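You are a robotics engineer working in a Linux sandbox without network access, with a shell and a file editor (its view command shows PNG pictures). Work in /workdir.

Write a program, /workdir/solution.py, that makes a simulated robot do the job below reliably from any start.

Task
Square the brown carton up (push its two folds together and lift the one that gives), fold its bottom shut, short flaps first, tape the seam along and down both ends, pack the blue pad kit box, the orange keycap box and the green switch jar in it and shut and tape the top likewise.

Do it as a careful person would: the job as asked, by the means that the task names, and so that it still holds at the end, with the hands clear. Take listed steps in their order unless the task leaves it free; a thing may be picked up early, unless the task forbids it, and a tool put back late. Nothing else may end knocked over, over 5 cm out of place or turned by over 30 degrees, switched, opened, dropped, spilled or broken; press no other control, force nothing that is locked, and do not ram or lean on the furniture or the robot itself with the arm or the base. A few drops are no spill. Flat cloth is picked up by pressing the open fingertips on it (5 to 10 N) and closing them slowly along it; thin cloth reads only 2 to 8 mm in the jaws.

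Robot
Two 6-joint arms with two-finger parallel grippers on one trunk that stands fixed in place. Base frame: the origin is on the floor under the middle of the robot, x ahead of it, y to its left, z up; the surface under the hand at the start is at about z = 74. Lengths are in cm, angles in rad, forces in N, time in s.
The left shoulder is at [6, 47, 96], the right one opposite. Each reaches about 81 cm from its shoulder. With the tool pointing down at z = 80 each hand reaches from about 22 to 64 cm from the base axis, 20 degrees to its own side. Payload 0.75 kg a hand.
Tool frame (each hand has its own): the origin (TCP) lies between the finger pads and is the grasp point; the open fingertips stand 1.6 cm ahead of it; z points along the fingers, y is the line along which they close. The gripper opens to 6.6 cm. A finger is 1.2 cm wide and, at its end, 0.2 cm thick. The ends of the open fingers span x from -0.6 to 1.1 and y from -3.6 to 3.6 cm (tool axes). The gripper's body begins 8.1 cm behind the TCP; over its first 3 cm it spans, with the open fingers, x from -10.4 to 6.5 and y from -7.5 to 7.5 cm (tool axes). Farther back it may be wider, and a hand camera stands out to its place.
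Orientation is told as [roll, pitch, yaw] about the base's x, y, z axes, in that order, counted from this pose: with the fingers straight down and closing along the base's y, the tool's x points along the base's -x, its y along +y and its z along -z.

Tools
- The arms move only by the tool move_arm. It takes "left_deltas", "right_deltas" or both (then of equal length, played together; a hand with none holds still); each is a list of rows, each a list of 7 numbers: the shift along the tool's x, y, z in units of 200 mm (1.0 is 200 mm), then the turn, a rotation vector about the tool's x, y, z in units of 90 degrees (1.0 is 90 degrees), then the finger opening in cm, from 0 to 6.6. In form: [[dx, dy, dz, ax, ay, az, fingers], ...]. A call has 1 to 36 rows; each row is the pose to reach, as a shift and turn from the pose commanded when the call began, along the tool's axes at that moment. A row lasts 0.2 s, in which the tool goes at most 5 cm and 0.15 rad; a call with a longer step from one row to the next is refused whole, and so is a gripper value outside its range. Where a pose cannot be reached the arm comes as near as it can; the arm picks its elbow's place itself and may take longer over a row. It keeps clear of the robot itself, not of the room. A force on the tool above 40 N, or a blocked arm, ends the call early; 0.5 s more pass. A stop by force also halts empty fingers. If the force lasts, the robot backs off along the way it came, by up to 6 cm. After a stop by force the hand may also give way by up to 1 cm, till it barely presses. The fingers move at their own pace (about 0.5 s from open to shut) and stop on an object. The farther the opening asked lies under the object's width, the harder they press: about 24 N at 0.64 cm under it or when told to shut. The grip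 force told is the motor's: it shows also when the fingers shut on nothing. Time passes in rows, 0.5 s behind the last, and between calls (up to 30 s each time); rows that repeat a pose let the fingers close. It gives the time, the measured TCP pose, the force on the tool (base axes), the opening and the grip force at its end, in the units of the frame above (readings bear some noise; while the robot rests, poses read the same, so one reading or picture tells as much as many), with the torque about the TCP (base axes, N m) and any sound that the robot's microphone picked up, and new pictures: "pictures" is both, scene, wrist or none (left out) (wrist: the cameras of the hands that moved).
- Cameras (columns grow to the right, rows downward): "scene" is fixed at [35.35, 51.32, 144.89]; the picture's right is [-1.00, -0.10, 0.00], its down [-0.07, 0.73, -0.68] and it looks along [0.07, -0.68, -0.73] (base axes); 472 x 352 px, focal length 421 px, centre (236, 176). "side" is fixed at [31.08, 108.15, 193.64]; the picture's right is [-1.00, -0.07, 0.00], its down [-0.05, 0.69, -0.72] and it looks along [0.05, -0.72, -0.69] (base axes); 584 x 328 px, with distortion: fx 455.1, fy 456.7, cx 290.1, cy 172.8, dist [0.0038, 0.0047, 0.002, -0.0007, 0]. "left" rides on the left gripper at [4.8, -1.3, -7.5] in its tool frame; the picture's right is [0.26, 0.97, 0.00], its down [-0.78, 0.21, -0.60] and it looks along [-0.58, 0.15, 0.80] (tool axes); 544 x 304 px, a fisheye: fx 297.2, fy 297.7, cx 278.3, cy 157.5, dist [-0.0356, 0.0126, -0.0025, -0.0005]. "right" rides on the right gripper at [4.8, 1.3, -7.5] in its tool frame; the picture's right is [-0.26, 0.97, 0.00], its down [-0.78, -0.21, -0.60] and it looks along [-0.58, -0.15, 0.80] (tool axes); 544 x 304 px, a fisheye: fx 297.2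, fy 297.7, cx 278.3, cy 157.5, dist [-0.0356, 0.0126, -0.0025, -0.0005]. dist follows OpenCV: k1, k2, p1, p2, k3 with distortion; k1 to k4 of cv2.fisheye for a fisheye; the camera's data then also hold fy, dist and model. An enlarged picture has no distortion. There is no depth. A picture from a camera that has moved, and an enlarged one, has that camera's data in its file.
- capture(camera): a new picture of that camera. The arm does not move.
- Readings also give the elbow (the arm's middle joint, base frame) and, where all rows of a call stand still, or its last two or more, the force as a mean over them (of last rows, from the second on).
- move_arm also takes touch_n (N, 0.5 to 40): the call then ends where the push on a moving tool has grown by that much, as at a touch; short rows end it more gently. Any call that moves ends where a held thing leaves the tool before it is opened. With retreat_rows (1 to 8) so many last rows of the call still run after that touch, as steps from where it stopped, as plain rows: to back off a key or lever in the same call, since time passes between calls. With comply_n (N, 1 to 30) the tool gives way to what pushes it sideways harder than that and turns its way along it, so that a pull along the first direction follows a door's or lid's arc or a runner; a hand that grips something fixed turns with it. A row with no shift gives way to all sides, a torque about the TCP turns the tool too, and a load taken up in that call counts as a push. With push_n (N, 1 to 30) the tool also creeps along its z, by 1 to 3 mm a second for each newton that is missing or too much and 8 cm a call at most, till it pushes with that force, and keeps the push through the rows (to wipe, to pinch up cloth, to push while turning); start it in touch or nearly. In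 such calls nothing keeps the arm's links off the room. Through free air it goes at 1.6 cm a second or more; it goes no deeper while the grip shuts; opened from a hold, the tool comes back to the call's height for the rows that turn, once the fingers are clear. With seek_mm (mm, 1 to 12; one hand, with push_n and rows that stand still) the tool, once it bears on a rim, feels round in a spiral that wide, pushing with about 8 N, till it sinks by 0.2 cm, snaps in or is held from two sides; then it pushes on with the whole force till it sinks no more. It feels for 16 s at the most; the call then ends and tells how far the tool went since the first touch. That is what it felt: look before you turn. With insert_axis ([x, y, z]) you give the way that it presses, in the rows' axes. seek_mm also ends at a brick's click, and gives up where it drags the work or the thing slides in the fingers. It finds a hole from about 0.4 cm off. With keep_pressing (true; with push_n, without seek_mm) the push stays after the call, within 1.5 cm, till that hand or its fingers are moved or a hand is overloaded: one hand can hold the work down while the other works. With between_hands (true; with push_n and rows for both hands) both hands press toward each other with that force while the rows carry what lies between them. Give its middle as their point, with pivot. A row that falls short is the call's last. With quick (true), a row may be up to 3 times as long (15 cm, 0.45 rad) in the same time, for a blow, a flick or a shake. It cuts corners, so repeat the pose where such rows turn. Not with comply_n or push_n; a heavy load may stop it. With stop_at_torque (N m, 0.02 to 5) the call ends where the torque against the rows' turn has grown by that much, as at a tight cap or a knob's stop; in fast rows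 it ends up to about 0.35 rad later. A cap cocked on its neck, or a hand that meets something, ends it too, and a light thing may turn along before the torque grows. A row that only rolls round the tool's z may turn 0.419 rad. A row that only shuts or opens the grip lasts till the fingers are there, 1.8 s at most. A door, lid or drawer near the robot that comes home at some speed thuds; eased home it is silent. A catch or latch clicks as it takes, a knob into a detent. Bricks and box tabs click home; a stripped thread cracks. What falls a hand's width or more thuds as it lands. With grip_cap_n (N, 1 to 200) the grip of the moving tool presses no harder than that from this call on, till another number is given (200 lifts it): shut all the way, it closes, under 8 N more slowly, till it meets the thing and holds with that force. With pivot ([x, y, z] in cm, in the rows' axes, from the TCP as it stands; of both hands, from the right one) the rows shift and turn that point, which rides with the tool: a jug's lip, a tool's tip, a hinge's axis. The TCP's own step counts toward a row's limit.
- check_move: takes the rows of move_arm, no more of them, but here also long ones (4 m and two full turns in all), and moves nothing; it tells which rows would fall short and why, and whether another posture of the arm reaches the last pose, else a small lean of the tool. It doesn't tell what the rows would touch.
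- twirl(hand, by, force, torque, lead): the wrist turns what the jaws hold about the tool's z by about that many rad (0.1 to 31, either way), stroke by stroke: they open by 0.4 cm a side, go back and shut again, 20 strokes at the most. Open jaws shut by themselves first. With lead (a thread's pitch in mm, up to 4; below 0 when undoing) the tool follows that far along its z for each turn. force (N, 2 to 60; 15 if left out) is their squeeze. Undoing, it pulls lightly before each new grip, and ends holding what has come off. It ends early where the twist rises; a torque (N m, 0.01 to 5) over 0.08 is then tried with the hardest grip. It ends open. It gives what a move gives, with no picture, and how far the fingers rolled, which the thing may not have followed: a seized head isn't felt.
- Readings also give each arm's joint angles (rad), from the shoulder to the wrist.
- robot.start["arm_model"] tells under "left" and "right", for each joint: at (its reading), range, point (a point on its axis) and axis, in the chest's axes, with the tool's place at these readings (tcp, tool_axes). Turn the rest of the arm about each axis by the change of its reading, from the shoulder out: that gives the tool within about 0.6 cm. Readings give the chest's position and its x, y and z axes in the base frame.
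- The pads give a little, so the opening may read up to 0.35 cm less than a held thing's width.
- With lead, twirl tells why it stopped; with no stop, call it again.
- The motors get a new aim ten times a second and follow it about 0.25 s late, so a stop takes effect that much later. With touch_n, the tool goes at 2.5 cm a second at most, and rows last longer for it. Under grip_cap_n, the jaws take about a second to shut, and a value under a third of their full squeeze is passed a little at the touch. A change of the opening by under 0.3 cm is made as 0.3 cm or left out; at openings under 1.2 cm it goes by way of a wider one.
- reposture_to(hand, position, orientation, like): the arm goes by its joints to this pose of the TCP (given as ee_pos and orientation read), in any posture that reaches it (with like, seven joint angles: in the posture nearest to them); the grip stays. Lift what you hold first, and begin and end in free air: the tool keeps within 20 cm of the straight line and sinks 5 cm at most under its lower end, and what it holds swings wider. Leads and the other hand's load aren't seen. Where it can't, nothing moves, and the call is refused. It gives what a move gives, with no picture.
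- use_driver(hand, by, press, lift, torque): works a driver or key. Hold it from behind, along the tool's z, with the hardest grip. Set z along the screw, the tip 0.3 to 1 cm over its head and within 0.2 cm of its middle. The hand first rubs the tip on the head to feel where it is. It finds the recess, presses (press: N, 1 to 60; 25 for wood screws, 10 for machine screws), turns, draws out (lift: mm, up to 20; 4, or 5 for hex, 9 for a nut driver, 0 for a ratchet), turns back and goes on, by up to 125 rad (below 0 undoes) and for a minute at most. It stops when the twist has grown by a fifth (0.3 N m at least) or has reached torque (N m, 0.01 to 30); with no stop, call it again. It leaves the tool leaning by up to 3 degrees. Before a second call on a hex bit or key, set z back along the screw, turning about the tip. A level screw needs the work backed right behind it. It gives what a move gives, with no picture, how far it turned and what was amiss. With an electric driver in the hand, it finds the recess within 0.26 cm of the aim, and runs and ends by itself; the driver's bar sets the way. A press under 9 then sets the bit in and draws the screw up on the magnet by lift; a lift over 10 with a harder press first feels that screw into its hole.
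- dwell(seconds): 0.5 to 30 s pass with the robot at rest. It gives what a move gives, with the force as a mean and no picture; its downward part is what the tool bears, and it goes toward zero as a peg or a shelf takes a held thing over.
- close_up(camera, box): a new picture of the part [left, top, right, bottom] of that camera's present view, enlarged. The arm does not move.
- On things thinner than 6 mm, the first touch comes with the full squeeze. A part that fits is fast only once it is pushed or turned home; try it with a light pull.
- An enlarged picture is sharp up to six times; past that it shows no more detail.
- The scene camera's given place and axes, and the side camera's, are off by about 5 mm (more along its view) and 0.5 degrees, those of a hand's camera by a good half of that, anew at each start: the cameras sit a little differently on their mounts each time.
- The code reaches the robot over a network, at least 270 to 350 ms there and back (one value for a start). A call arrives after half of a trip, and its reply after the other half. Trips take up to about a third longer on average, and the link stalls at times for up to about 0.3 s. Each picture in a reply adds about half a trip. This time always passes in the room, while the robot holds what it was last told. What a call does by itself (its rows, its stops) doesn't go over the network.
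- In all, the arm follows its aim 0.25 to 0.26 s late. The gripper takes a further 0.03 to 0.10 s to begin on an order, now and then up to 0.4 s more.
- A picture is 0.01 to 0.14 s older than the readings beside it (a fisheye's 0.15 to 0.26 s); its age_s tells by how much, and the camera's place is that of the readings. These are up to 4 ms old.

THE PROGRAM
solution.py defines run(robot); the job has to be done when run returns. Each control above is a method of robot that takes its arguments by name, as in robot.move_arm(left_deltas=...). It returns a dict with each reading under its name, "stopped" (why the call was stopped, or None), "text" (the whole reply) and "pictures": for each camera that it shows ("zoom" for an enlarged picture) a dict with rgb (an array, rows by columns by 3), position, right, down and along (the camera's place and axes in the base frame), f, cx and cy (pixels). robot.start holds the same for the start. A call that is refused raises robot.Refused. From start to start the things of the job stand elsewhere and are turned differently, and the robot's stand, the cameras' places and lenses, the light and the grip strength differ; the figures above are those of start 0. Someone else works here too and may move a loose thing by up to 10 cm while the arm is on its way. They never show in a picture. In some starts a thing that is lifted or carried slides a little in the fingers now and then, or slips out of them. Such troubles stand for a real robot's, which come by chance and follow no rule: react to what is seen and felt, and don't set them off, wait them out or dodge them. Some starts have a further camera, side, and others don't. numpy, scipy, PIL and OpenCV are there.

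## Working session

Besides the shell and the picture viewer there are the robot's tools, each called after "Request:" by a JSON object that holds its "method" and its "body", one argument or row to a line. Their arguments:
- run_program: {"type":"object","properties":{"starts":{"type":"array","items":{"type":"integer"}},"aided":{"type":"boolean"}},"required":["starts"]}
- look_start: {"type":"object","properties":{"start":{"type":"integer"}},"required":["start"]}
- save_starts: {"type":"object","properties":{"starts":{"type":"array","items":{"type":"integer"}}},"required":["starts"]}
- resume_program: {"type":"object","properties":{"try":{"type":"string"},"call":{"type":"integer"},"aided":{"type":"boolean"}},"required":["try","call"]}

Start 0 reads:
clock: 0.0
left_ee_pos: [27.49, 9.15, 106.4]
left_orientation: [0.019, 0.01, -0.002]
left_ft_force: [0.7, -0.5, -0.5]
left_torque: [-0.05, -0.01, -0.04]
left_opening: 6.6
left_grasp_force: 0.1
left_joint angles: [1.054, 0.286, 0.0, 1.176, 0.0, 1.702, 1.052]
left_elbow: [13.0, 34.71, 123.11]
right_ee_pos: [35.44, -22.11, 101.56]
right_orientation: [-0.012, 0.015, 0.005]
right_ft_force: [-0.2, -0.5, -0.8]
right_torque: [0.01, -0.03, 0.0]
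right_opening: 6.6
right_grasp_force: 0.2
right_joint angles: [0.702, 0.108, 0.0, 1.585, 0.0, 1.47, 0.696]
right_elbow: [13.0, -41.1, 125.2]
chest position: [0.01, 0.01, 96.0]
chest axes: [[1.0, 0.0004, 0.0], [-0.0004, 1.0, 0.0], [0.0, 0.0, 1.0]]
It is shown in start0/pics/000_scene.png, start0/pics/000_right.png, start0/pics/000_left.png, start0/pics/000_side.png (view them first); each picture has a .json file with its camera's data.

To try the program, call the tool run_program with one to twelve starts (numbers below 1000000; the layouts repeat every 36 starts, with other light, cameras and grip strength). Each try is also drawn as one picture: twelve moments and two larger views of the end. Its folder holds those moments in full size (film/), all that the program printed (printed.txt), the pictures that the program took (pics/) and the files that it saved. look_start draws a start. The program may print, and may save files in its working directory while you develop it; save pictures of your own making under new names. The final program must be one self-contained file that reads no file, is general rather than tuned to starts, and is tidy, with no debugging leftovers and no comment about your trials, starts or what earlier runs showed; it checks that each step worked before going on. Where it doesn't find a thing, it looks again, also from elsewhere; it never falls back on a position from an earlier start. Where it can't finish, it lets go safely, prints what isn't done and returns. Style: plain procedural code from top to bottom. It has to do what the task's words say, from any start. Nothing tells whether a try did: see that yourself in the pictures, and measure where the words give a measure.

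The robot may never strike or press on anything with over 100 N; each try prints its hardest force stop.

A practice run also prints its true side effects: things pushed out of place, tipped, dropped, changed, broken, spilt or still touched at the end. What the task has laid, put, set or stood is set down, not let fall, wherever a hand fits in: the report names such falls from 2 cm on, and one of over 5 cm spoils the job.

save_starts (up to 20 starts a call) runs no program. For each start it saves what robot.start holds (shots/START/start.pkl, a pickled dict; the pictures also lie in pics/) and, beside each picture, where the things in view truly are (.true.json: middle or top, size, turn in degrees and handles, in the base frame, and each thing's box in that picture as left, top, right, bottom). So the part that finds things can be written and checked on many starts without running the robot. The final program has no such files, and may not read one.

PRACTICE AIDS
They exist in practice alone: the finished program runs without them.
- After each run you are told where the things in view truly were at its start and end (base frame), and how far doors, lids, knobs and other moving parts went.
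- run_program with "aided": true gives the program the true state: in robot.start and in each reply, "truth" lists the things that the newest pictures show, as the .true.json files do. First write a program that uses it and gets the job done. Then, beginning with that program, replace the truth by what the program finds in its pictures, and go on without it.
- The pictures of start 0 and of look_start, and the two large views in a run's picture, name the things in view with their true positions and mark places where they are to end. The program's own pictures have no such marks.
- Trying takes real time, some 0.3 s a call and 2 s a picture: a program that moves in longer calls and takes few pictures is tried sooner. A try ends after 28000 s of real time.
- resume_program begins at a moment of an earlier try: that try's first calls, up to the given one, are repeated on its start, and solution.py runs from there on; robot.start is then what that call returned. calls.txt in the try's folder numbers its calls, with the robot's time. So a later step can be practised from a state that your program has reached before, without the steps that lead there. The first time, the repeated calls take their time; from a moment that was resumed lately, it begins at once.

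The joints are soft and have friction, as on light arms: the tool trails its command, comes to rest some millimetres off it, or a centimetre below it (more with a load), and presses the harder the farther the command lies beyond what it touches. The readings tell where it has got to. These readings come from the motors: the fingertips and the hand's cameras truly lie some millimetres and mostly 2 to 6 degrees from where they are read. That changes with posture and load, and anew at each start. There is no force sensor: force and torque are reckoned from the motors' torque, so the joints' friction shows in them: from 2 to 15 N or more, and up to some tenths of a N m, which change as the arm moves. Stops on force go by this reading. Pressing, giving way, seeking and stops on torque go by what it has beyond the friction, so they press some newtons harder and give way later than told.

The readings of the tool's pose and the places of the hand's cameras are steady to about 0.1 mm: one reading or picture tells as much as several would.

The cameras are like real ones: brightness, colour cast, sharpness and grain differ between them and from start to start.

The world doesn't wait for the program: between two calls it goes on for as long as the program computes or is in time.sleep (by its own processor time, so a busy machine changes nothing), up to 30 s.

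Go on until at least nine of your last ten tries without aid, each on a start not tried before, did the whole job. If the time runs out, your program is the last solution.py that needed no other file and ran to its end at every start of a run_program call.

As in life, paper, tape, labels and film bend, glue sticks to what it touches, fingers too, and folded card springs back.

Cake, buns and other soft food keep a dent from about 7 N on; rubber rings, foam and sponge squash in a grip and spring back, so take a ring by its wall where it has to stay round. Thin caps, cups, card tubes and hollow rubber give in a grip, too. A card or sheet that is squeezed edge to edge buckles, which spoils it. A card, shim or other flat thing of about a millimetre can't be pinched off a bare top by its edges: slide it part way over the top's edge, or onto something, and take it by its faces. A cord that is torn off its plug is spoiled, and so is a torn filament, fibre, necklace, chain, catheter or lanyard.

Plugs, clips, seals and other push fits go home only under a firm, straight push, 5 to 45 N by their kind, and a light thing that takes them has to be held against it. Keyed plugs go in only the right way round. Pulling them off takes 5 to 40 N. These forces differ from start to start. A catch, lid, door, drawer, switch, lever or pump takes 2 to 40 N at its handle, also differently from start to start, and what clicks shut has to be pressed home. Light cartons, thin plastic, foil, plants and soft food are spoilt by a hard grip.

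```bash
cd /workdir && ls -laR . | head -50 && cat start0/pics/*.json && nproc && free -g
```

```text
.:
total 16
drwxr-xr-x  4 agent agent 4096 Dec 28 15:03 .
drwxr-xr-x 22 root  root  4096 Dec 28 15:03 ..
drwxr-xr-x  2 agent agent 4096 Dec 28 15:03 pics
drwxr-xr-x  3 agent agent 4096 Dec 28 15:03 start0

./pics:
total 8
drwxr-xr-x 2 agent agent 4096 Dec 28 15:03 .
drwxr-xr-x 4 agent agent 4096 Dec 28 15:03 ..

./start0:
total 12
drwxr-xr-x 3 agent agent 4096 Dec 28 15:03 .
drwxr-xr-x 4 agent agent 4096 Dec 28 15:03 ..
drwxr-xr-x 2 agent agent 4096 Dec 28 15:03 pics

./start0/pics:
total 1080
drwxr-xr-x 2 agent agent   4096 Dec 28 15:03 .
drwxr-xr-x 3 agent agent   4096 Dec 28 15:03 ..
-rw-r--r-- 1 agent agent    272 Jan  1  1970 000_left.json
-rw-r--r-- 1 agent agent 240271 Jan  1  1970 000_left.png
-rw-r--r-- 1 agent agent    277 Jan  1  1970 000_right.json
-rw-r--r-- 1 agent agent 241141 Jan  1  1970 000_right.png
-rw-r--r-- 1 agent agent    196 Jan  1  1970 000_scene.json
-rw-r--r-- 1 agent agent 284243 Jan  1  1970 000_scene.png
-rw-r--r-- 1 agent agent    274 Jan  1  1970 000_side.json
-rw-r--r-- 1 agent agent 307821 Jan  1  1970 000_side.png
{"position": [22.78, 7.74, 113.82], "right": [-0.2535, 0.9671, 0.0217], "down": [0.7834, 0.1921, 0.591], "along": [0.5674, 0.1669, -0.8064], "f": 297.2, "cx": 278.3, "cy": 157.5, "fy": 297.7, "dist": [-0.0356, 0.0126, -0.0025, -0.0005], "model": "fisheye", "age_s": 0.224}{"position": [30.77, -20.75, 109.14], "right": [0.2515, 0.9677, -0.0168], "down": [0.7864, -0.1942, 0.5865], "along": [0.5642, -0.1607, -0.8098], "f": 297.2, "cx": 278.3, "cy": 157.5, "fy": 297.7, "dist": [-0.0356, 0.0126, -0.0025, -0.0005], "model": "fisheye", "age_s": 0.189}{"position": [35.35, 51.32, 144.89], "right": [-0.9951, -0.0989, 0.0], "down": [-0.0721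, 0.7251, -0.6849], "along": [0.0678, -0.6815, -0.7287], "f": 421.3, "cx": 236.0, "cy": 176.0, "age_s": 0.04}{"position": [31.08, 108.15, 193.64], "right": [-0.9973, -0.073, 0.0], "down": [-0.0504, 0.6886, -0.7234], "along": [0.0528, -0.7214, -0.6905], "f": 455.1, "cx": 290.1, "cy": 172.8, "fy": 456.7, "dist": [0.0038, 0.0047, 0.002, -0.0007, 0], "model": "radial", "age_s": 0.046}2
               total        used        free      shared  buff/cache   available
Mem:               3           0           3           0           0           3
Swap:              0           0           0
```

View /workdir/start0/pics/000_scene.png

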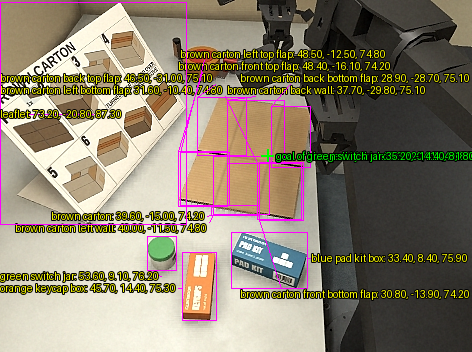

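View /workdir/start0/pics/000_side.png

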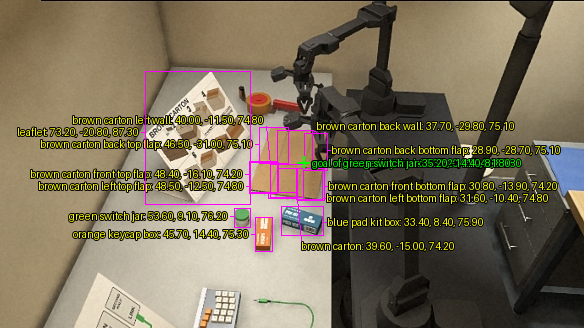

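View /workdir/start0/pics/000_left.png

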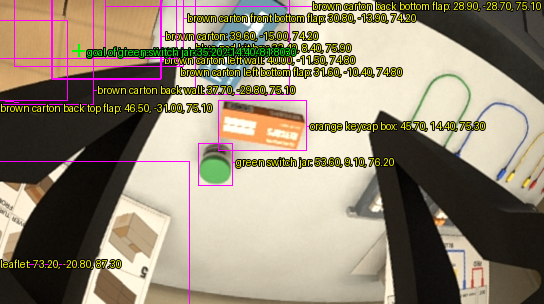

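View /workdir/start0/pics/000_right.png

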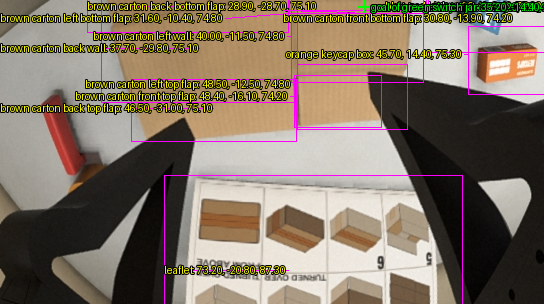

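Request:
{"method": "save_starts", "body": {
  "starts": [0,1,2,3,4,5,6,7,8,9,10,11,12,13,14,15,16,17,18,19]
}}

```text
shots/0: start.pkl, pics/000_scene.true.json, pics/000_right.true.json, pics/000_left.true.json, pics/000_side.true.json
shots/1: start.pkl, pics/000_scene.true.json, pics/000_right.true.json, pics/000_left.true.json, pics/000_side.true.json
shots/2: start.pkl, pics/000_scene.true.json, pics/000_right.true.json, pics/000_left.true.json, pics/000_side.true.json
shots/3: start.pkl, pics/000_scene.true.json, pics/000_right.true.json, pics/000_left.true.json, pics/000_side.true.json
shots/4: start.pkl, pics/000_scene.true.json, pics/000_right.true.json, pics/000_left.true.json, pics/000_side.true.json
shots/5: start.pkl, pics/000_scene.true.json, pics/000_right.true.json, pics/000_left.true.json, pics/000_side.true.json
shots/6: start.pkl, pics/000_scene.true.json, pics/000_right.true.json, pics/000_left.true.json, pics/000_side.true.json
shots/7: start.pkl, pics/000_scene.true.json, pics/000_right.true.json, pics/000_left.true.json, pics/000_side.true.json
shots/8: start.pkl, pics/000_scene.true.json, pics/000_right.true.json, pics/000_left.true.json, pics/000_side.true.json
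shots/9: start.pkl, pics/000_scene.true.json, pics/000_right.true.json, pics/000_left.true.json, pics/000_side.true.json
shots/10: start.pkl, pics/000_scene.true.json, pics/000_right.true.json, pics/000_left.true.json, pics/000_side.true.json
shots/11: start.pkl, pics/000_scene.true.json, pics/000_right.true.json, pics/000_left.true.json, pics/000_side.true.json
shots/12: start.pkl, pics/000_scene.true.json, pics/000_right.true.json, pics/000_left.true.json, pics/000_side.true.json
shots/13: start.pkl, pics/000_scene.true.json, pics/000_right.true.json, pics/000_left.true.json, pics/000_side.true.json
shots/14: start.pkl, pics/000_scene.true.json, pics/000_right.true.json, pics/000_left.true.json, pics/000_side.true.json
shots/15: start.pkl, pics/000_scene.true.json, pics/000_right.true.json, pics/000_left.true.json, pics/000_side.true.json
shots/16: start.pkl, pics/000_scene.true.json, pics/000_right.true.json, pics/000_left.true.json, pics/000_side.true.json
shots/17: start.pkl, pics/000_scene.true.json, pics/000_right.true.json, pics/000_left.true.json, pics/000_side.true.json
shots/18: start.pkl, pics/000_scene.true.json, pics/000_right.true.json, pics/000_left.true.json, pics/000_side.true.json
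shots/19: start.pkl, pics/000_scene.true.json, pics/000_right.true.json, pics/000_left.true.json, pics/000_side.true.json
```

```bash
cd /workdir && ls -R shots | head -40; python3 -V
```

```text
shots:
0
1
10
11
12
13
14
15
16
17
18
19
2
3
4
5
6
7
8
9

shots/0:
pics
start.pkl

shots/0/pics:
000_left.json
000_left.png
000_left.true.json
000_right.json
000_right.png
000_right.true.json
000_scene.json
000_scene.png
000_scene.true.json
000_side.json
000_side.png
000_side.true.json

Python 3.13.15
```

```bash
cd /workdir && cat shots/0/pics/000_side.true.json; echo; python3 -c "
import pickle
d=pickle.load(open('shots/0/start.pkl','rb'))
for k,v in d.items():
    if k=='pictures':
        for c,p in v.items(): print(c,{a:(b if a!='rgb' else b.shape) for a,b in p.items()})
    else: print(k,v)
"; pip list 2>/dev/null
```

```text
{"time_s": 0.0, "things": [{"name": "brown carton", "centre": [39.6, -15.0, 74.2], "size": [22.0, 10.1, 0.4], "yaw": -97.0, "tilt": 0, "foot_top_z": [74.0, 74.3], "box": [268, 192, 297, 198]}, {"name": "blue pad kit box", "centre": [33.4, 8.4, 75.9], "size": [13.0, 5.4, 3.8], "yaw": 163.0, "tilt": 0, "foot_top_z": [74.0, 77.8], "box": [281, 206, 323, 235]}, {"name": "brown carton inside", "top": [35.2, -14.4, 81.8], "size": [20.8, 13.8], "yaw": -97.0}, {"name": "orange keycap box", "centre": [45.7, 14.4, 75.3], "size": [12.0, 4.8, 2.6], "yaw": -87.0, "tilt": 0, "foot_top_z": [74.0, 76.6], "box": [255, 217, 272, 251]}, {"name": "green switch jar", "centre": [53.6, 9.1, 76.2], "size": [5.0, 5.0, 4.5], "yaw": -69.0, "tilt": 0, "foot_top_z": [74.0, 78.5], "box": [234, 208, 250, 227]}, {"name": "brown carton back wall", "centre": [37.7, -29.8, 75.1], "moves": "turns", "axis": [-0.99, 0.12, 0.0], "pivot": [36.3, -40.8, 74.9], "now": 178.0, "shut_open":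 [90.0, 0.0], "box": [277, 130, 312, 168]}, {"name": "brown carton back bottom flap", "centre": [28.9, -28.7, 75.1], "handles": [[25.5, -31.9, 75.1]], "moves": "turns", "axis": [-0.12, -0.99, 0.0], "pivot": [32.7, -29.2, 75.1], "now": 0.0, "shut_open": [90.0, 0.0], "box": [304, 133, 327, 170]}, {"name": "brown carton front bottom flap", "centre": [30.8, -13.9, 74.2], "handles": [[28.3, -10.0, 74.2]], "moves": "turns", "axis": [0.12, 0.99, 0.0], "pivot": [34.6, -14.3, 74.2], "now": 0.0, "shut_open": [90.0, 0.0], "box": [297, 168, 324, 200]}, {"name": "brown carton left wall", "centre": [40.0, -11.5, 74.8], "moves": "turns", "axis": [-0.99, 0.12, 0.0], "pivot": [39.1, -18.9, 74.9], "now": 2.0, "shut_open": [90.0, 0.0], "box": [270, 164, 303, 197]}, {"name": "brown carton left bottom flap", "centre": [31.6, -10.4, 74.8], "handles": [[28.3, -12.4, 74.9]], "moves": "turns", "axis": [-0.12, -0.99, 0.03], "pivot": [35.4, -10.9, 74.8], "now": 0.0, "shut_open": [90.0, 0.0], "box": [296, 168, 322, 199]}, {"name": "brown carton back top flap", "centre": [46.5, -31.0, 75.1], "handles": [[49.5, -31.3, 75.1]], "moves": "turns", "axis": [0.12, 0.99, 0.0], "pivot": [42.7, -30.5, 75.1], "now": 0.0, "shut_open": [90.0, 0.0], "box": [259, 127, 288, 163]}, {"name": "brown carton front top flap", "centre": [48.4, -16.1, 74.2], "handles": [[51.4, -16.4, 74.2]], "moves": "turns", "axis": [-0.12, -0.99, 0.0], "pivot": [44.6, -15.6, 74.2], "now": 0.0, "shut_open": [90.0, 0.0], "box": [249, 161, 277, 193]}, {"name": "brown carton left top flap", "centre": [48.5, -12.5, 74.8], "handles": [[51.4, -12.9, 74.8]], "moves": "turns", "axis": [0.12, 0.99, -0.03], "pivot": [44.7, -12.1, 74.8], "now": 0.0, "shut_open": [90.0, 0.0], "box": [250, 162, 278, 192]}, {"name": "leaflet", "centre": [73.2, -20.8, 87.3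], "size": [42.0, 19.3, 26.5], "yaw": -109.0, "tilt": 0, "foot_top_z": [74.0, 100.5], "box": [145, 71, 250, 204]}]}
stopped None
text clock: 0.0
left_ee_pos: [27.49, 9.15, 106.4]
left_orientation: [0.019, 0.01, -0.002]
left_ft_force: [0.7, -0.5, -0.5]
left_torque: [-0.05, -0.01, -0.04]
left_opening: 6.6
left_grasp_force: 0.1
left_joint angles: [1.054, 0.286, 0.0, 1.176, 0.0, 1.702, 1.052]
left_elbow: [13.0, 34.71, 123.11]
right_ee_pos: [35.44, -22.11, 101.56]
right_orientation: [-0.012, 0.015, 0.005]
right_ft_force: [-0.2, -0.5, -0.8]
right_torque: [0.01, -0.03, 0.0]
right_opening: 6.6
right_grasp_force: 0.2
right_joint angles: [0.702, 0.108, 0.0, 1.585, 0.0, 1.47, 0.696]
right_elbow: [13.0, -41.1, 125.2]
chest position: [0.01, 0.01, 96.0]
chest axes: [[1.0, 0.0004, 0.0], [-0.0004, 1.0, 0.0], [0.0, 0.0, 1.0]]
clock 0.0
left_ee_pos [27.49, 9.15, 106.4]
left_orientation [0.019, 0.01, -0.002]
left_ft_force [0.7, -0.5, -0.5]
left_torque [-0.05, -0.01, -0.04]
left_opening 6.6
left_grasp_force 0.1
left_joint angles [1.054, 0.286, 0.0, 1.176, 0.0, 1.702, 1.052]
left_elbow [13.0, 34.71, 123.11]
right_ee_pos [35.44, -22.11, 101.56]
right_orientation [-0.012, 0.015, 0.005]
right_ft_force [-0.2, -0.5, -0.8]
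right_torque [0.01, -0.03, 0.0]
right_opening 6.6
right_grasp_force 0.2
right_joint angles [0.702, 0.108, 0.0, 1.585, 0.0, 1.47, 0.696]
right_elbow [13.0, -41.1, 125.2]
chest position [0.01, 0.01, 96.0]
chest axes [[1.0, 0.0004, 0.0], [-0.0004, 1.0, 0.0], [0.0, 0.0, 1.0]]
scene {'position': array([ 35.35,  51.32, 144.89]), 'right': array([-0.9951, -0.0989,  0.    ]), 'down': array([-0.0721,  0.7251, -0.6849]), 'along': array([ 0.0678, -0.6815, -0.7287]), 'f': 421.3, 'cx': 236.0, 'cy': 176.0, 'age_s': 0.04, 'rgb': (352, 472, 3)}
right {'position': array([ 30.77, -20.75, 109.14]), 'right': array([ 0.2515,  0.9677, -0.0168]), 'down': array([ 0.7864, -0.1942,  0.5865]), 'along': array([ 0.5642, -0.1607, -0.8098]), 'f': 297.2, 'cx': 278.3, 'cy': 157.5, 'fy': 297.7, 'dist': array([-0.0356,  0.0126, -0.0025, -0.0005]), 'model': 'fisheye', 'age_s': 0.189, 'rgb': (304, 544, 3)}
left {'position': array([ 22.78,   7.74, 113.82]), 'right': array([-0.2535,  0.9671,  0.0217]), 'down': array([0.7834, 0.1921, 0.591 ]), 'along': array([ 0.5674,  0.1669, -0.8064]), 'f': 297.2, 'cx': 278.3, 'cy': 157.5, 'fy': 297.7, 'dist': array([-0.0356,  0.0126, -0.0025, -0.0005]), 'model': 'fisheye', 'age_s': 0.224, 'rgb': (304, 544, 3)}
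side {'position': array([ 31.08, 108.15, 193.64]), 'right': array([-0.9973, -0.073 ,  0.    ]), 'down': array([-0.0504,  0.6886, -0.7234]), 'along': array([ 0.0528, -0.7214, -0.6905]), 'f': 455.1, 'cx': 290.1, 'cy': 172.8, 'fy': 456.7, 'dist': array([ 0.0038,  0.0047,  0.002 , -0.0007,  0.    ]), 'model': 'radial', 'age_s': 0.046, 'rgb': (328, 584, 3)}
arm_model {'left': {'at': [1.05488, 0.28571, 0.00017, 1.1767, 0.00052, 1.70205, 1.05174], 'range': [[-3.05433, 3.05433], [-1.81514, 1.22173], [0.0, 0.0], [0.03491, 3.10669], [-3.05433, 3.05433], [-1.8326, 2.19911], [-3.05433, 3.05433]], 'point': [[6.0, 47.0, -4.8], [6.0, 47.0, 0.0], [6.0, 47.0, 0.0], [12.99, 34.67, 27.1], [22.8, 17.38, 29.27], [27.71, 8.73, 30.35], [27.58, 8.94, 19.88]], 'axis': [[0.0, 0.0, -1.0], [0.8698, 0.4934, 0.0], [0.0, 0.0, 0.0], [0.8698, 0.4934, 0.0], [-0.4905, 0.8647, -0.1082], [0.8698, 0.4933, -0.0004], [0.0117, -0.0197, 0.9997]], 'slides': [False, False, False, False, False, False, False], 'tcp': [27.48, 9.13, 10.38], 'tool_axes': [[-0.9999, 0.0023, 0.0109], [0.0025, 0.9998, 0.0197], [-0.0109, 0.0197, -0.9997]]}, 'right': {'at': [0.70162, 0.10856, 0.0, 1.58424, 0.00052, 1.46939, 0.69656], 'range': [[-3.05433, 3.05433], [-1.81514, 1.22173], [0.0, 0.0], [0.03491, 3.10669], [-3.05433, 3.05433], [-1.8326, 2.19911], [-3.05433, 3.05433]], 'point': [[6.0, -47.0, -4.81], [6.0, -47.0, 0.0], [6.0, -47.0, 0.0], [13.0, -41.08, 29.18], [28.16, -28.27, 26.75], [35.75, -21.86, 25.53], [35.58, -21.99, 15.06]], 'axis': [[0.0, 0.0, 1.0], [-0.6455, 0.7638, 0.0], [0.0, 0.0, 0.0], [-0.6455, 0.7638, 0.0], [0.7581, 0.6407, -0.1216], [-0.6454, 0.7638, 0.0005], [-0.016, -0.0128, -0.9998]], 'slides': [False, False, False, False, False, False, False], 'tcp': [35.43, -22.12, 5.56], 'tool_axes': [[-0.9999, -0.0042, 0.0152],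 [-0.0044, 0.9999, -0.0127], [-0.0152, -0.0128, -0.9998]]}}
```

Request:
{"method": "save_starts", "body": {
  "starts": [20,21,22,23,24,25,26,27,28,29,30,31,32,33,34,35]
}}

```text
shots/20: start.pkl, pics/000_scene.true.json, pics/000_right.true.json, pics/000_left.true.json, pics/000_side.true.json
shots/21: start.pkl, pics/000_scene.true.json, pics/000_right.true.json, pics/000_left.true.json, pics/000_side.true.json
shots/22: start.pkl, pics/000_scene.true.json, pics/000_right.true.json, pics/000_left.true.json, pics/000_side.true.json
shots/23: start.pkl, pics/000_scene.true.json, pics/000_right.true.json, pics/000_left.true.json, pics/000_side.true.json
shots/24: start.pkl, pics/000_scene.true.json, pics/000_right.true.json, pics/000_left.true.json, pics/000_side.true.json
shots/25: start.pkl, pics/000_scene.true.json, pics/000_right.true.json, pics/000_left.true.json, pics/000_side.true.json
shots/26: start.pkl, pics/000_scene.true.json, pics/000_right.true.json, pics/000_left.true.json, pics/000_side.true.json
shots/27: start.pkl, pics/000_scene.true.json, pics/000_right.true.json, pics/000_left.true.json, pics/000_side.true.json
shots/28: start.pkl, pics/000_scene.true.json, pics/000_right.true.json, pics/000_left.true.json, pics/000_side.true.json
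shots/29: start.pkl, pics/000_scene.true.json, pics/000_right.true.json, pics/000_left.true.json, pics/000_side.true.json
shots/30: start.pkl, pics/000_scene.true.json, pics/000_right.true.json, pics/000_left.true.json, pics/000_side.true.json
shots/31: start.pkl, pics/000_scene.true.json, pics/000_right.true.json, pics/000_left.true.json, pics/000_side.true.json
shots/32: start.pkl, pics/000_scene.true.json, pics/000_right.true.json, pics/000_left.true.json, pics/000_side.true.json
shots/33: start.pkl, pics/000_scene.true.json, pics/000_right.true.json, pics/000_left.true.json, pics/000_side.true.json
shots/34: start.pkl, pics/000_scene.true.json, pics/000_right.true.json, pics/000_left.true.json, pics/000_side.true.json
shots/35: start.pkl, pics/000_scene.true.json, pics/000_right.true.json, pics/000_left.true.json, pics/000_side.true.json
```

```bash
cd /workdir && mkdir -p v && python3 -c "
from PIL import Image
import numpy as np
ims=[Image.open(f'shots/{i}/pics/000_scene.png') for i in range(12)]
print([i.size for i in ims])
W=max(i.size[0] for i in ims);H=max(i.size[1] for i in ims)
M=Image.new('RGB',(W*4,H*3))
for k,i in enumerate(ims): M.paste(i,((k%4)*W,(k//4)*H))
M.save('v/m.png')
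"
python3 - <<'E'
import json,glob
for i in range(36):
    T={}
    for f in glob.glob(f'/workdir/shots/{i}/pics/*.true.json'):
        for t in json.load(open(f))['things']: T[t['name']]=t
    s=''
    for n in T:
        if 'flap' in n or 'wall' in n: continue
        t=T[n]
        s+=f" |{n[:8]} {t.get('centre',t.get('top'))[:2]} {t['yaw']:.0f}" + (f" {t['size']}" if 'carton' in n or i==0 else '')
    print(i,s)
E
```

```text
[(472, 352), (472, 352), (472, 352), (472, 352), (472, 352), (472, 352), (472, 352), (472, 352), (472, 352), (472, 352), (472, 352), (472, 352)]
0  |brown ca [39.6, -15.0] -97 [22.0, 10.1, 0.4] |blue pad [33.4, 8.4] 163 [13.0, 5.4, 3.8] |brown ca [35.2, -14.4] -97 [20.8, 13.8] |orange k [45.7, 14.4] -87 [12.0, 4.8, 2.6] |green sw [53.6, 9.1] -69 [5.0, 5.0, 4.5] |leaflet [73.2, -20.8] -109 [42.0, 19.3, 26.5]
1  |brown ca [46.6, -10.5] -107 [22.0, 10.1, 0.4] |blue pad [38.6, 10.1] 55 |brown ca [42.4, -9.2] -107 [20.8, 13.8] |orange k [48.8, 17.7] -93 |green sw [59.0, 9.5] -95
2  |brown ca [37.3, -19.0] -90 [22.0, 10.1, 0.4] |blue pad [27.0, 1.2] -17 |brown ca [32.8, -19.0] -90 [20.8, 13.8] |orange k [38.9, 9.5] -95 |green sw [50.3, 4.0] -90
3  |brown ca [36.3, -21.1] -78 [22.0, 10.1, 0.4] |blue pad [26.2, 10.4] -55 |brown ca [32.0, -22.1] -78 [20.8, 13.8] |orange k [39.9, 3.9] 55 |green sw [50.4, 4.8] -115 |red tape [39.8, -55.5] -18 |green pl [38.4, 33.5] -90 |leaflet [67.5, -21.1] -96
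4  |blue pad [36.0, 4.7] -84 |brown ca [44.7, -21.2] -118 [20.8, 13.8] |orange k [46.4, 7.5] -100 |green sw [57.5, 4.5] -88
5  |brown ca [36.0, -18.3] -83 [22.0, 10.1, 0.4] |blue pad [28.0, 12.1] 65 |brown ca [31.6, -18.9] -83 [20.8, 13.8] |orange k [39.2, 3.7] 95 |green sw [46.9, 8.1] -68 |leaflet [66.0, -17.8] -102 |red tape [47.8, -56.2] -25 |green pl [38.4, 38.5] -90
6  |brown ca [47.3, -4.0] -90 [22.0, 10.1, 0.4] |blue pad [37.4, 24.0] 142 |brown ca [42.8, -4.0] -90 [20.8, 13.8] |orange k [49.8, 21.0] -90 |green sw [60.3, 19.0] -90 |green pl [48.4, 48.5] -90
7  |brown ca [37.3, -19.0] -90 [22.0, 10.1, 0.4] |blue pad [26.1, 2.5] -118 |brown ca [32.8, -19.0] -90 [20.8, 13.8] |orange k [42.1, 8.0] 95 |green sw [50.3, 4.0] -90 |red tape [39.3, -57.0] -10
8  |brown ca [37.8, -6.9] -85 [22.0, 10.1, 0.4] |blue pad [25.6, 20.2] -115 |brown ca [33.3, -7.3] -85 [20.8, 13.8] |orange k [39.9, 13.1] -15 |green sw [51.8, 12.1] -82 |leaflet [63.2, -13.3] -90 |green pl [38.4, 43.5] -90
9  |brown ca [43.0, -13.8] -82 [22.0, 10.1, 0.4] |blue pad [32.2, 11.7] 48 |brown ca [38.6, -14.4] -82 [20.8, 13.8] |orange k [45.2, 23.0] 100 |green sw [55.0, 14.0] -85
10  |blue pad [32.7, 10.2] -163 |brown ca [42.0, -9.9] -116 [20.8, 13.8] |orange k [46.0, 21.6] -169 |green sw [51.9, 11.8] -123 |green pl [43.4, 43.5] -90
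11  |brown ca [40.8, -8.8] -103 [22.0, 10.1, 0.4] |blue pad [26.4, 14.6] -97 |brown ca [36.5, -7.8] -103 [20.8, 13.8] |orange k [36.5, 20.3] -96 |green sw [49.9, 14.7] -107
12  |brown ca [43.1, -11.8] -73 [22.0, 10.1, 0.4] |blue pad [31.2, 10.4] -75 |brown ca [38.8, -13.1] -73 [20.8, 13.8] |orange k [42.0, 14.3] -89 |green sw [55.4, 6.4] -58
13  |brown ca [46.0, -19.7] -83 [22.0, 10.1, 0.4] |blue pad [36.2, 16.8] 95 |brown ca [41.6, -20.3] -83 [20.8, 13.8] |orange k [44.4, 11.0] -86 |green sw [51.8, 7.1] -95 |green pl [43.4, 38.5] -90Traceback (most recent call last):
  File "<stdin>", line 10, in <module>
KeyError: 'yaw'
```

View /workdir/v/m.png

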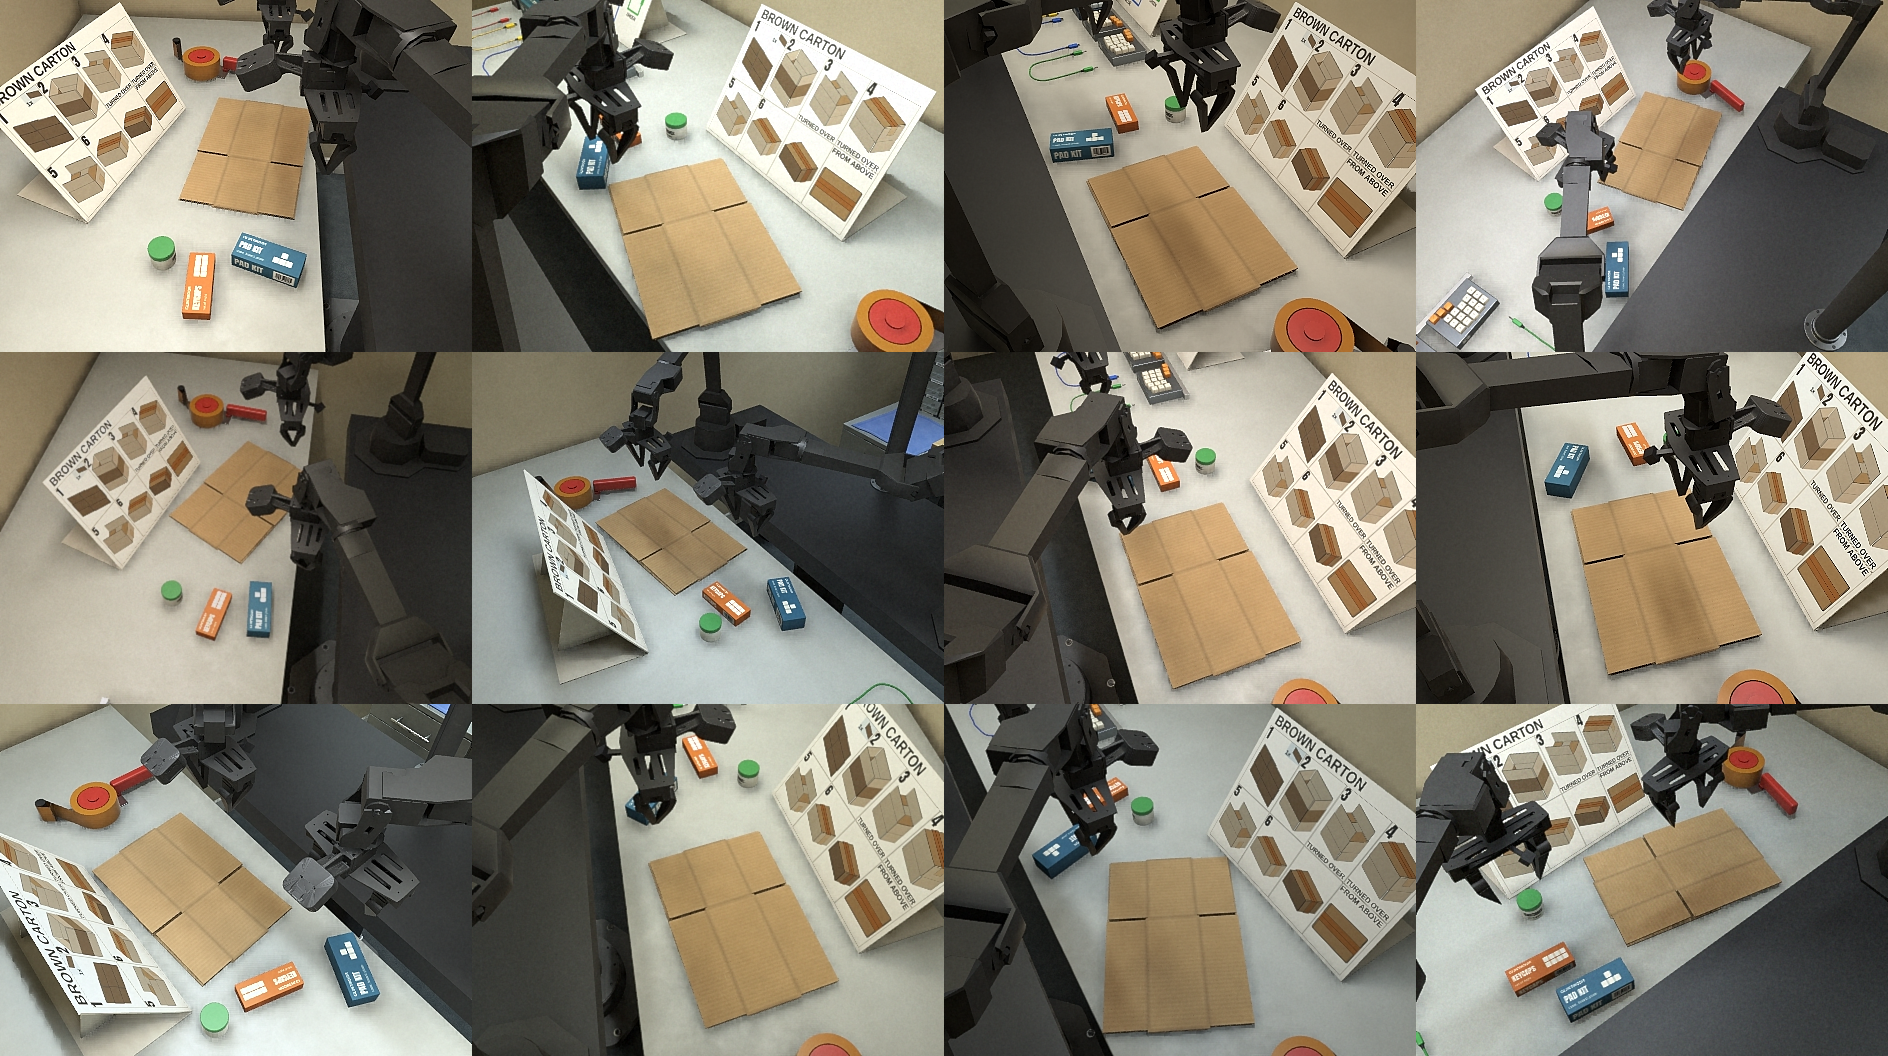

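```bash
cd /workdir && python3 - <<'E'
import json,glob,pickle
seen={}
for i in range(36):
    T={}
    for f in glob.glob(f'/workdir/shots/{i}/pics/*.true.json'):
        for t in json.load(open(f))['things']: T[t['name']]=t
    s=''
    for n in T:
        if n not in seen: seen[n]=T[n]
    for n,k in (('brown carton inside','in'),('blue pad kit box','B'),('orange keycap box','O'),('green switch jar','G'),('leaflet','L')):
        if n in T:
            t=T[n]; s+=f" |{k} {t.get('centre',t.get('top'))[:2]} {t['yaw']:.0f}"
    for n in T:
        if 'tape' in n and 'yaw' in T[n]: t=T[n]; s+=f" |T {t['centre'][:2]} {t['yaw']:.0f}"
    d=pickle.load(open(f'shots/{i}/start.pkl','rb'))
    print(i,s, 'side' in d['pictures'], d['pictures']['scene']['position'].round(), T['green switch jar']['foot_top_z'][0] if 'green switch jar' in T else '', d['arm_model']['left']['point'][1], d['chest position'])
for n in seen:
    if 'carton' not in n or 'right' in n: print(seen[n])
print(list(seen))
E
```

```text
0  |in [35.2, -14.4] -97 |B [33.4, 8.4] 163 |O [45.7, 14.4] -87 |G [53.6, 9.1] -69 |L [73.2, -20.8] -109 True [ 35.  51. 145.] 74.0 [6.0, 47.0, 0.0] [0.01, 0.01, 96.0]
1  |in [42.4, -9.2] -107 |B [38.6, 10.1] 55 |O [48.8, 17.7] -93 |G [59.0, 9.5] -95 True [ 11. -66. 144.] 74.0 [6.0, 47.0, 0.0] [-0.01, -0.01, 96.0]
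2  |in [32.8, -19.0] -90 |B [27.0, 1.2] -17 |O [38.9, 9.5] -95 |G [50.3, 4.0] -90 True [ 12. -79. 140.] 74.0 [6.0, 47.0, 0.0] [-0.01, -0.02, 96.01]
3  |in [32.0, -22.1] -78 |B [26.2, 10.4] -55 |O [39.9, 3.9] 55 |G [50.4, 4.8] -115 |L [67.5, -21.1] -96 |T [39.8, -55.5] -18 True [ -7.  46. 185.] 74.0 [6.0, 47.0, 0.0] [-0.01, -0.0, 96.01]
4  |in [44.7, -21.2] -118 |B [36.0, 4.7] -84 |O [46.4, 7.5] -100 |G [57.5, 4.5] -88 True [ 34.  57. 182.] 74.0 [6.0, 47.0, 0.0] [-0.0, -0.01, 96.02]
5  |in [31.6, -18.9] -83 |B [28.0, 12.1] 65 |O [39.2, 3.7] 95 |G [46.9, 8.1] -68 |L [66.0, -17.8] -102 |T [47.8, -56.2] -25 True [ 87.  64. 164.] 74.0 [6.0, 47.0, 0.0] [0.02, 0.01, 95.99]
6  |in [42.8, -4.0] -90 |B [37.4, 24.0] 142 |O [49.8, 21.0] -90 |G [60.3, 19.0] -90 True [ 28. -53. 154.] 74.0 [6.0, 47.0, 0.0] [-0.01, 0.0, 96.0]
7  |in [32.8, -19.0] -90 |B [26.1, 2.5] -118 |O [42.1, 8.0] 95 |G [50.3, 4.0] -90 |T [39.3, -57.0] -10 True [ 23. -77. 145.] 74.0 [6.0, 47.0, 0.0] [0.0, 0.01, 96.0]
8  |in [33.3, -7.3] -85 |B [25.6, 20.2] -115 |O [39.9, 13.1] -15 |G [51.8, 12.1] -82 |L [63.2, -13.3] -90 True [ 66.  35. 158.] 74.0 [6.0, 47.0, 0.0] [0.0, -0.02, 95.99]
9  |in [38.6, -14.4] -82 |B [32.2, 11.7] 48 |O [45.2, 23.0] 100 |G [55.0, 14.0] -85 True [ 30. -62. 157.] 74.0 [6.0, 47.0, 0.0] [-0.01, -0.0, 96.0]
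10  |in [42.0, -9.9] -116 |B [32.7, 10.2] -163 |O [46.0, 21.6] -169 |G [51.9, 11.8] -123 True [ 21. -60. 155.] 74.0 [6.0, 47.0, 0.0] [-0.0, 0.01, 96.0]
11  |in [36.5, -7.8] -103 |B [26.4, 14.6] -97 |O [36.5, 20.3] -96 |G [49.9, 14.7] -107 True [ -8.  29. 155.] 74.0 [6.0, 47.0, 0.0] [-0.01, -0.02, 96.0]
12  |in [38.8, -13.1] -73 |B [31.2, 10.4] -75 |O [42.0, 14.3] -89 |G [55.4, 6.4] -58 True [-22.  42. 178.] 74.0 [6.0, 47.0, 0.0] [0.0, -0.0, 96.0]
13  |in [41.6, -20.3] -83 |B [36.2, 16.8] 95 |O [44.4, 11.0] -86 |G [51.8, 7.1] -95 True [ 10. -74. 147.] 74.0 [6.0, 47.0, 0.0] [-0.0, -0.02, 96.0]
14  |in [42.1, -7.3] -89 |B [36.4, 26.7] -45 |O [48.4, 14.1] 97 |G [58.0, 15.0] -88 |T [50.4, -40.4] 0 True [  3.  36. 158.] 74.0 [6.0, 47.0, 0.0] [-0.0, -0.0, 95.99]
15  |in [35.8, -6.6] -99 |B [30.3, 13.4] -7 |O [45.1, 15.6] -55 |G [56.1, 13.6] -89 |L [70.3, -14.1] -108 True [ 37.  82. 165.] 74.0 [6.0, 47.0, 0.0] [-0.01, 0.0, 96.0]
16  |in [37.5, -13.9] -100 |B [34.0, 6.0] 0 |O [42.2, 17.7] 165 |G [54.5, 9.0] -102 |L [69.3, -18.8] -82 True [ -1.  28. 156.] 74.0 [6.0, 47.0, 0.0] [0.01, 0.02, 96.01]
17  |in [37.8, -9.0] -90 |B [33.9, 12.7] 105 |O [46.3, 13.1] 72 |G [55.3, 14.0] -90 |T [44.3, -47.0] -10 True [  5.  30. 155.] 74.0 [6.0, 47.0, 0.0] [0.01, 0.0, 96.0]
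18  |in [46.1, -14.8] -106 |B [38.9, 8.2] -46 |O [51.3, 6.7] -90 |G [63.7, 8.9] -77 True [ 28. -72. 148.] 74.0 [6.0, 47.0, 0.0] [0.0, -0.02, 96.01]
19  |in [43.8, -4.7] -87 |B [47.6, 16.2] 89 |O [57.3, 15.6] 97 |G [66.1, 15.2] -113 True [ 39.  65. 129.] 74.0 [6.0, 47.0, 0.0] [-0.01, 0.01, 95.99]
20  |in [37.4, -6.3] -76 |B [27.2, 22.3] 168 |O [39.0, 18.1] -86 |G [50.9, 13.6] -76 True [-38.  58. 160.] 74.0 [6.0, 47.0, 0.0] [-0.01, -0.0, 96.0]
21  |in [27.8, -5.4] -89 |B [26.2, 12.6] 170 |O [40.6, 23.0] -61 |G [50.3, 14.0] -90 True [ 20. -69. 145.] 74.0 [6.0, 47.0, 0.0] [0.0, 0.01, 95.99]
22  |in [33.7, -4.5] -104 |B [33.1, 16.5] -94 |O [45.2, 17.8] 76 |G [55.1, 12.4] -73 True [ 15. -71. 139.] 74.0 [6.0, 47.0, 0.0] [0.01, 0.0, 96.01]
23  |in [34.5, -11.9] -96 |B [27.4, 15.3] 24 |O [40.5, 8.5] 106 |G [53.6, 9.3] -113 True [  7. 122. 173.] 74.0 [6.0, 47.0, 0.0] [-0.0, -0.02, 95.99]
24  |in [36.0, 3.3] -109 |B [25.4, 14.1] -89 |O [37.5, 28.2] 43 |G [53.1, 15.5] -97 True [ 21. -48. 155.] 74.0 [6.0, 47.0, 0.0] [0.01, 0.0, 96.0]
25  |in [39.2, -16.9] -74 |B [37.7, 16.5] -83 |O [46.7, 14.6] -78 |G [57.1, 8.9] -105 |L [78.1, -15.2] -83 |T [55.6, -52.6] 12 True [-36.  58. 150.] 74.0 [6.0, 47.0, 0.0] [-0.01, -0.0, 96.0]
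26  |in [29.3, -2.6] -70 |B [27.6, 18.2] 156 |O [39.3, 23.5] -93 |G [46.9, 19.3] -95 True [ -4.  41. 152.] 74.0 [6.0, 47.0, 0.0] [-0.0, 0.02, 96.0]
27  |in [37.5, -18.2] -88 |B [36.2, 13.1] -99 |O [45.4, 4.3] -103 |G [55.3, 9.0] -90 True [ 21. -74. 146.] 74.0 [6.0, 47.0, 0.0] [0.0, 0.01, 95.99]
28  |in [42.1, -5.0] -106 |B [32.9, 18.1] 38 |O [46.5, 24.4] -93 |G [55.3, 18.2] -100 |L [70.5, -13.6] -91 True [ 53. -59. 154.] 74.0 [6.0, 47.0, 0.0] [-0.01, 0.01, 96.01]
29  |in [38.6, 2.4] -86 |B [25.8, 18.1] -99 |O [39.2, 25.6] -46 |G [51.8, 18.8] -100 True [ 16. -55. 150.] 74.0 [6.0, 47.0, 0.0] [-0.0, 0.01, 96.03]
30  |in [42.8, -14.0] -90 |B [35.4, 10.1] 87 |O [49.8, 11.0] -90 |G [60.3, 9.0] -90 True [  6.  62. 177.] 74.0 [6.0, 47.0, 0.0] [0.0, 0.01, 96.0]
31  |in [35.3, -22.5] -86 |B [25.6, 5.5] 62 |O [39.8, 4.9] 64 |G [50.4, 1.7] -97 True [ 28.  46. 144.] 74.0 [6.0, 47.0, 0.0] [0.01, -0.03, 95.98]
32  |in [32.8, -4.0] -90 |B [28.5, 14.5] 125 |O [40.9, 19.8] 77 |G [50.3, 19.0] -90 True [ 20. -61. 146.] 74.0 [6.0, 47.0, 0.0] [-0.02, -0.01, 95.99]
33  |in [29.0, -23.0] -76 |B [29.8, 1.4] -56 |O [41.6, 10.8] -94 |G [50.8, 4.1] -76 True [ -6.  31. 149.] 74.0 [6.0, 47.0, 0.0] [-0.02, -0.01, 96.0]
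34  |in [36.7, -19.4] -64 |B [35.0, 14.8] 9 |O [47.6, 8.6] 83 |G [57.0, 9.4] -94 |L [73.3, -22.0] -89 |T [43.6, -51.1] -24 True [ 26. -74. 149.] 74.0 [6.0, 47.0, 0.0] [0.01, -0.0, 96.01]
35  |in [41.2, -14.4] -119 |B [33.1, 13.3] 6 |O [45.0, 3.6] -90 |G [55.7, 4.2] -84 |L [71.5, -20.3] -90 True [ 91.   3. 154.] 74.0 [6.0, 47.0, 0.0] [0.0, -0.01, 95.99]
{'name': 'blue pad kit box', 'centre': [33.4, 8.4, 75.9], 'size': [13.0, 5.4, 3.8], 'yaw': 163.0, 'tilt': 0, 'foot_top_z': [74.0, 77.8], 'box': [195, -15, 289, 94]}
{'name': 'orange keycap box', 'centre': [45.7, 14.4, 75.3], 'size': [12.0, 4.8, 2.6], 'yaw': -87.0, 'tilt': 0, 'foot_top_z': [74.0, 76.6], 'box': [218, 100, 306, 150]}
{'name': 'green switch jar', 'centre': [53.6, 9.1, 76.2], 'size': [5.0, 5.0, 4.5], 'yaw': -69.0, 'tilt': 0, 'foot_top_z': [74.0, 78.5], 'box': [198, 143, 232, 185]}
{'name': 'leaflet', 'centre': [73.2, -20.8, 87.3], 'size': [42.0, 19.3, 26.5], 'yaw': -109.0, 'tilt': 0, 'foot_top_z': [74.0, 100.5], 'box': [-36, 161, 189, 365]}
{'name': 'brown carton right bottom flap', 'centre': [33.0, -25.6, 74.4], 'handles': [[30.9, -22.4, 74.4]], 'moves': 'turns', 'axis': [0.3, 0.95, -0.03], 'pivot': [36.7, -26.8, 74.4], 'now': -0.0, 'shut_open': [90.0, 0.0]}
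{'name': 'brown carton right wall', 'centre': [41.1, -28.2, 74.4], 'moves': 'turns', 'axis': [-0.95, 0.3, 0.0], 'pivot': [43.4, -21.0, 74.3], 'now': 2.0, 'shut_open': [90.0, 0.0]}
{'name': 'brown carton right top flap', 'centre': [49.2, -30.7, 74.4], 'handles': [[52.1, -31.6, 74.4]], 'moves': 'turns', 'axis': [-0.3, -0.95, 0.03], 'pivot': [45.6, -29.5, 74.4], 'now': -0.0, 'shut_open': [90.0, 0.0]}
{'name': 'red tape gun', 'centre': [39.8, -55.5, 76.9], 'size': [30.7, 12.5, 5.8], 'yaw': -18.0, 'tilt': 0, 'foot_top_z': [74.0, 79.8], 'handles': [[30.4, -54.4, 76.9]]}
{'name': 'green plug', 'centre': [38.4, 33.5, 74.5], 'size': [1.0, 1.0, 4.9], 'yaw': -90.0, 'tilt': 90, 'foot_top_z': [74.0, 75.0], 'box': [449, 100, 469, 132]}
{'name': 'green cable', 'centre': [38.8, 53.5, 74.3], 'corners': [[34.9, 57.4, 74.2], [34.8, 49.5, 74.2], [46.2, 48.5, 74.5], [46.2, 58.5, 74.5]], 'top_z': 74.5, 'box': [441, 65, 516, 154]}
{'name': 'second keyboard half', 'centre': [49.8, 53.7, 76.1], 'size': [13.0, 10.0, 4.1], 'yaw': -90.0, 'tilt': 0, 'foot_top_z': [74.0, 78.1], 'box': [379, 84, 468, 158]}
{'name': 'blue cable', 'centre': [37.6, 62.7, 74.2], 'corners': [[35.3, 71.1, 74.2], [34.7, 54.9, 74.2], [46.2, 53.2, 74.4], [46.2, 72.1, 74.4]], 'top_z': 74.4, 'box': [129, -34, 310, 106]}
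{'name': 'blue plug', 'centre': [48.2, 72.1, 74.4], 'size': [1.6, 0.9, 4.4], 'yaw': -90.0, 'tilt': 90, 'foot_top_z': [74.0, 74.9], 'box': [270, 100, 288, 131]}
{'name': 'yellow plug', 'centre': [48.1, 76.8, 74.4], 'size': [1.3, 0.8, 4.2], 'yaw': -90.0, 'tilt': 90, 'foot_top_z': [74.0, 74.8], 'box': [307, 109, 323, 136]}
['brown carton', 'blue pad kit box', 'brown carton inside', 'orange keycap box', 'green switch jar', 'brown carton back wall', 'brown carton back bottom flap', 'brown carton front bottom flap', 'brown carton left wall', 'brown carton left bottom flap', 'brown carton back top flap', 'brown carton front top flap', 'brown carton left top flap', 'leaflet', 'brown carton right bottom flap', 'brown carton right wall', 'brown carton right top flap', 'red tape gun', 'green plug', 'green cable', 'second keyboard half', 'blue cable', 'blue plug', 'yellow plug']
```

```bash
cd /workdir && cat > solution.py <<'E'
import numpy as np
def run(robot):
    print([m for m in dir(robot) if not m.startswith('_')])
    tr=robot.start['truth']
    print(type(tr))
    print(tr)
    r=robot.close_up(camera='scene',box=[230,20,470,245])
    r=robot.close_up(camera='scene',box=[250,30,370,140])
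    r=robot.close_up(camera='scene',box=[340,70,470,180])
    r=robot.close_up(camera='scene',box=[270,110,400,240])
    r=robot.close_up(camera='scene',box=[130,150,340,345])
E
```

```text
(no output)
```

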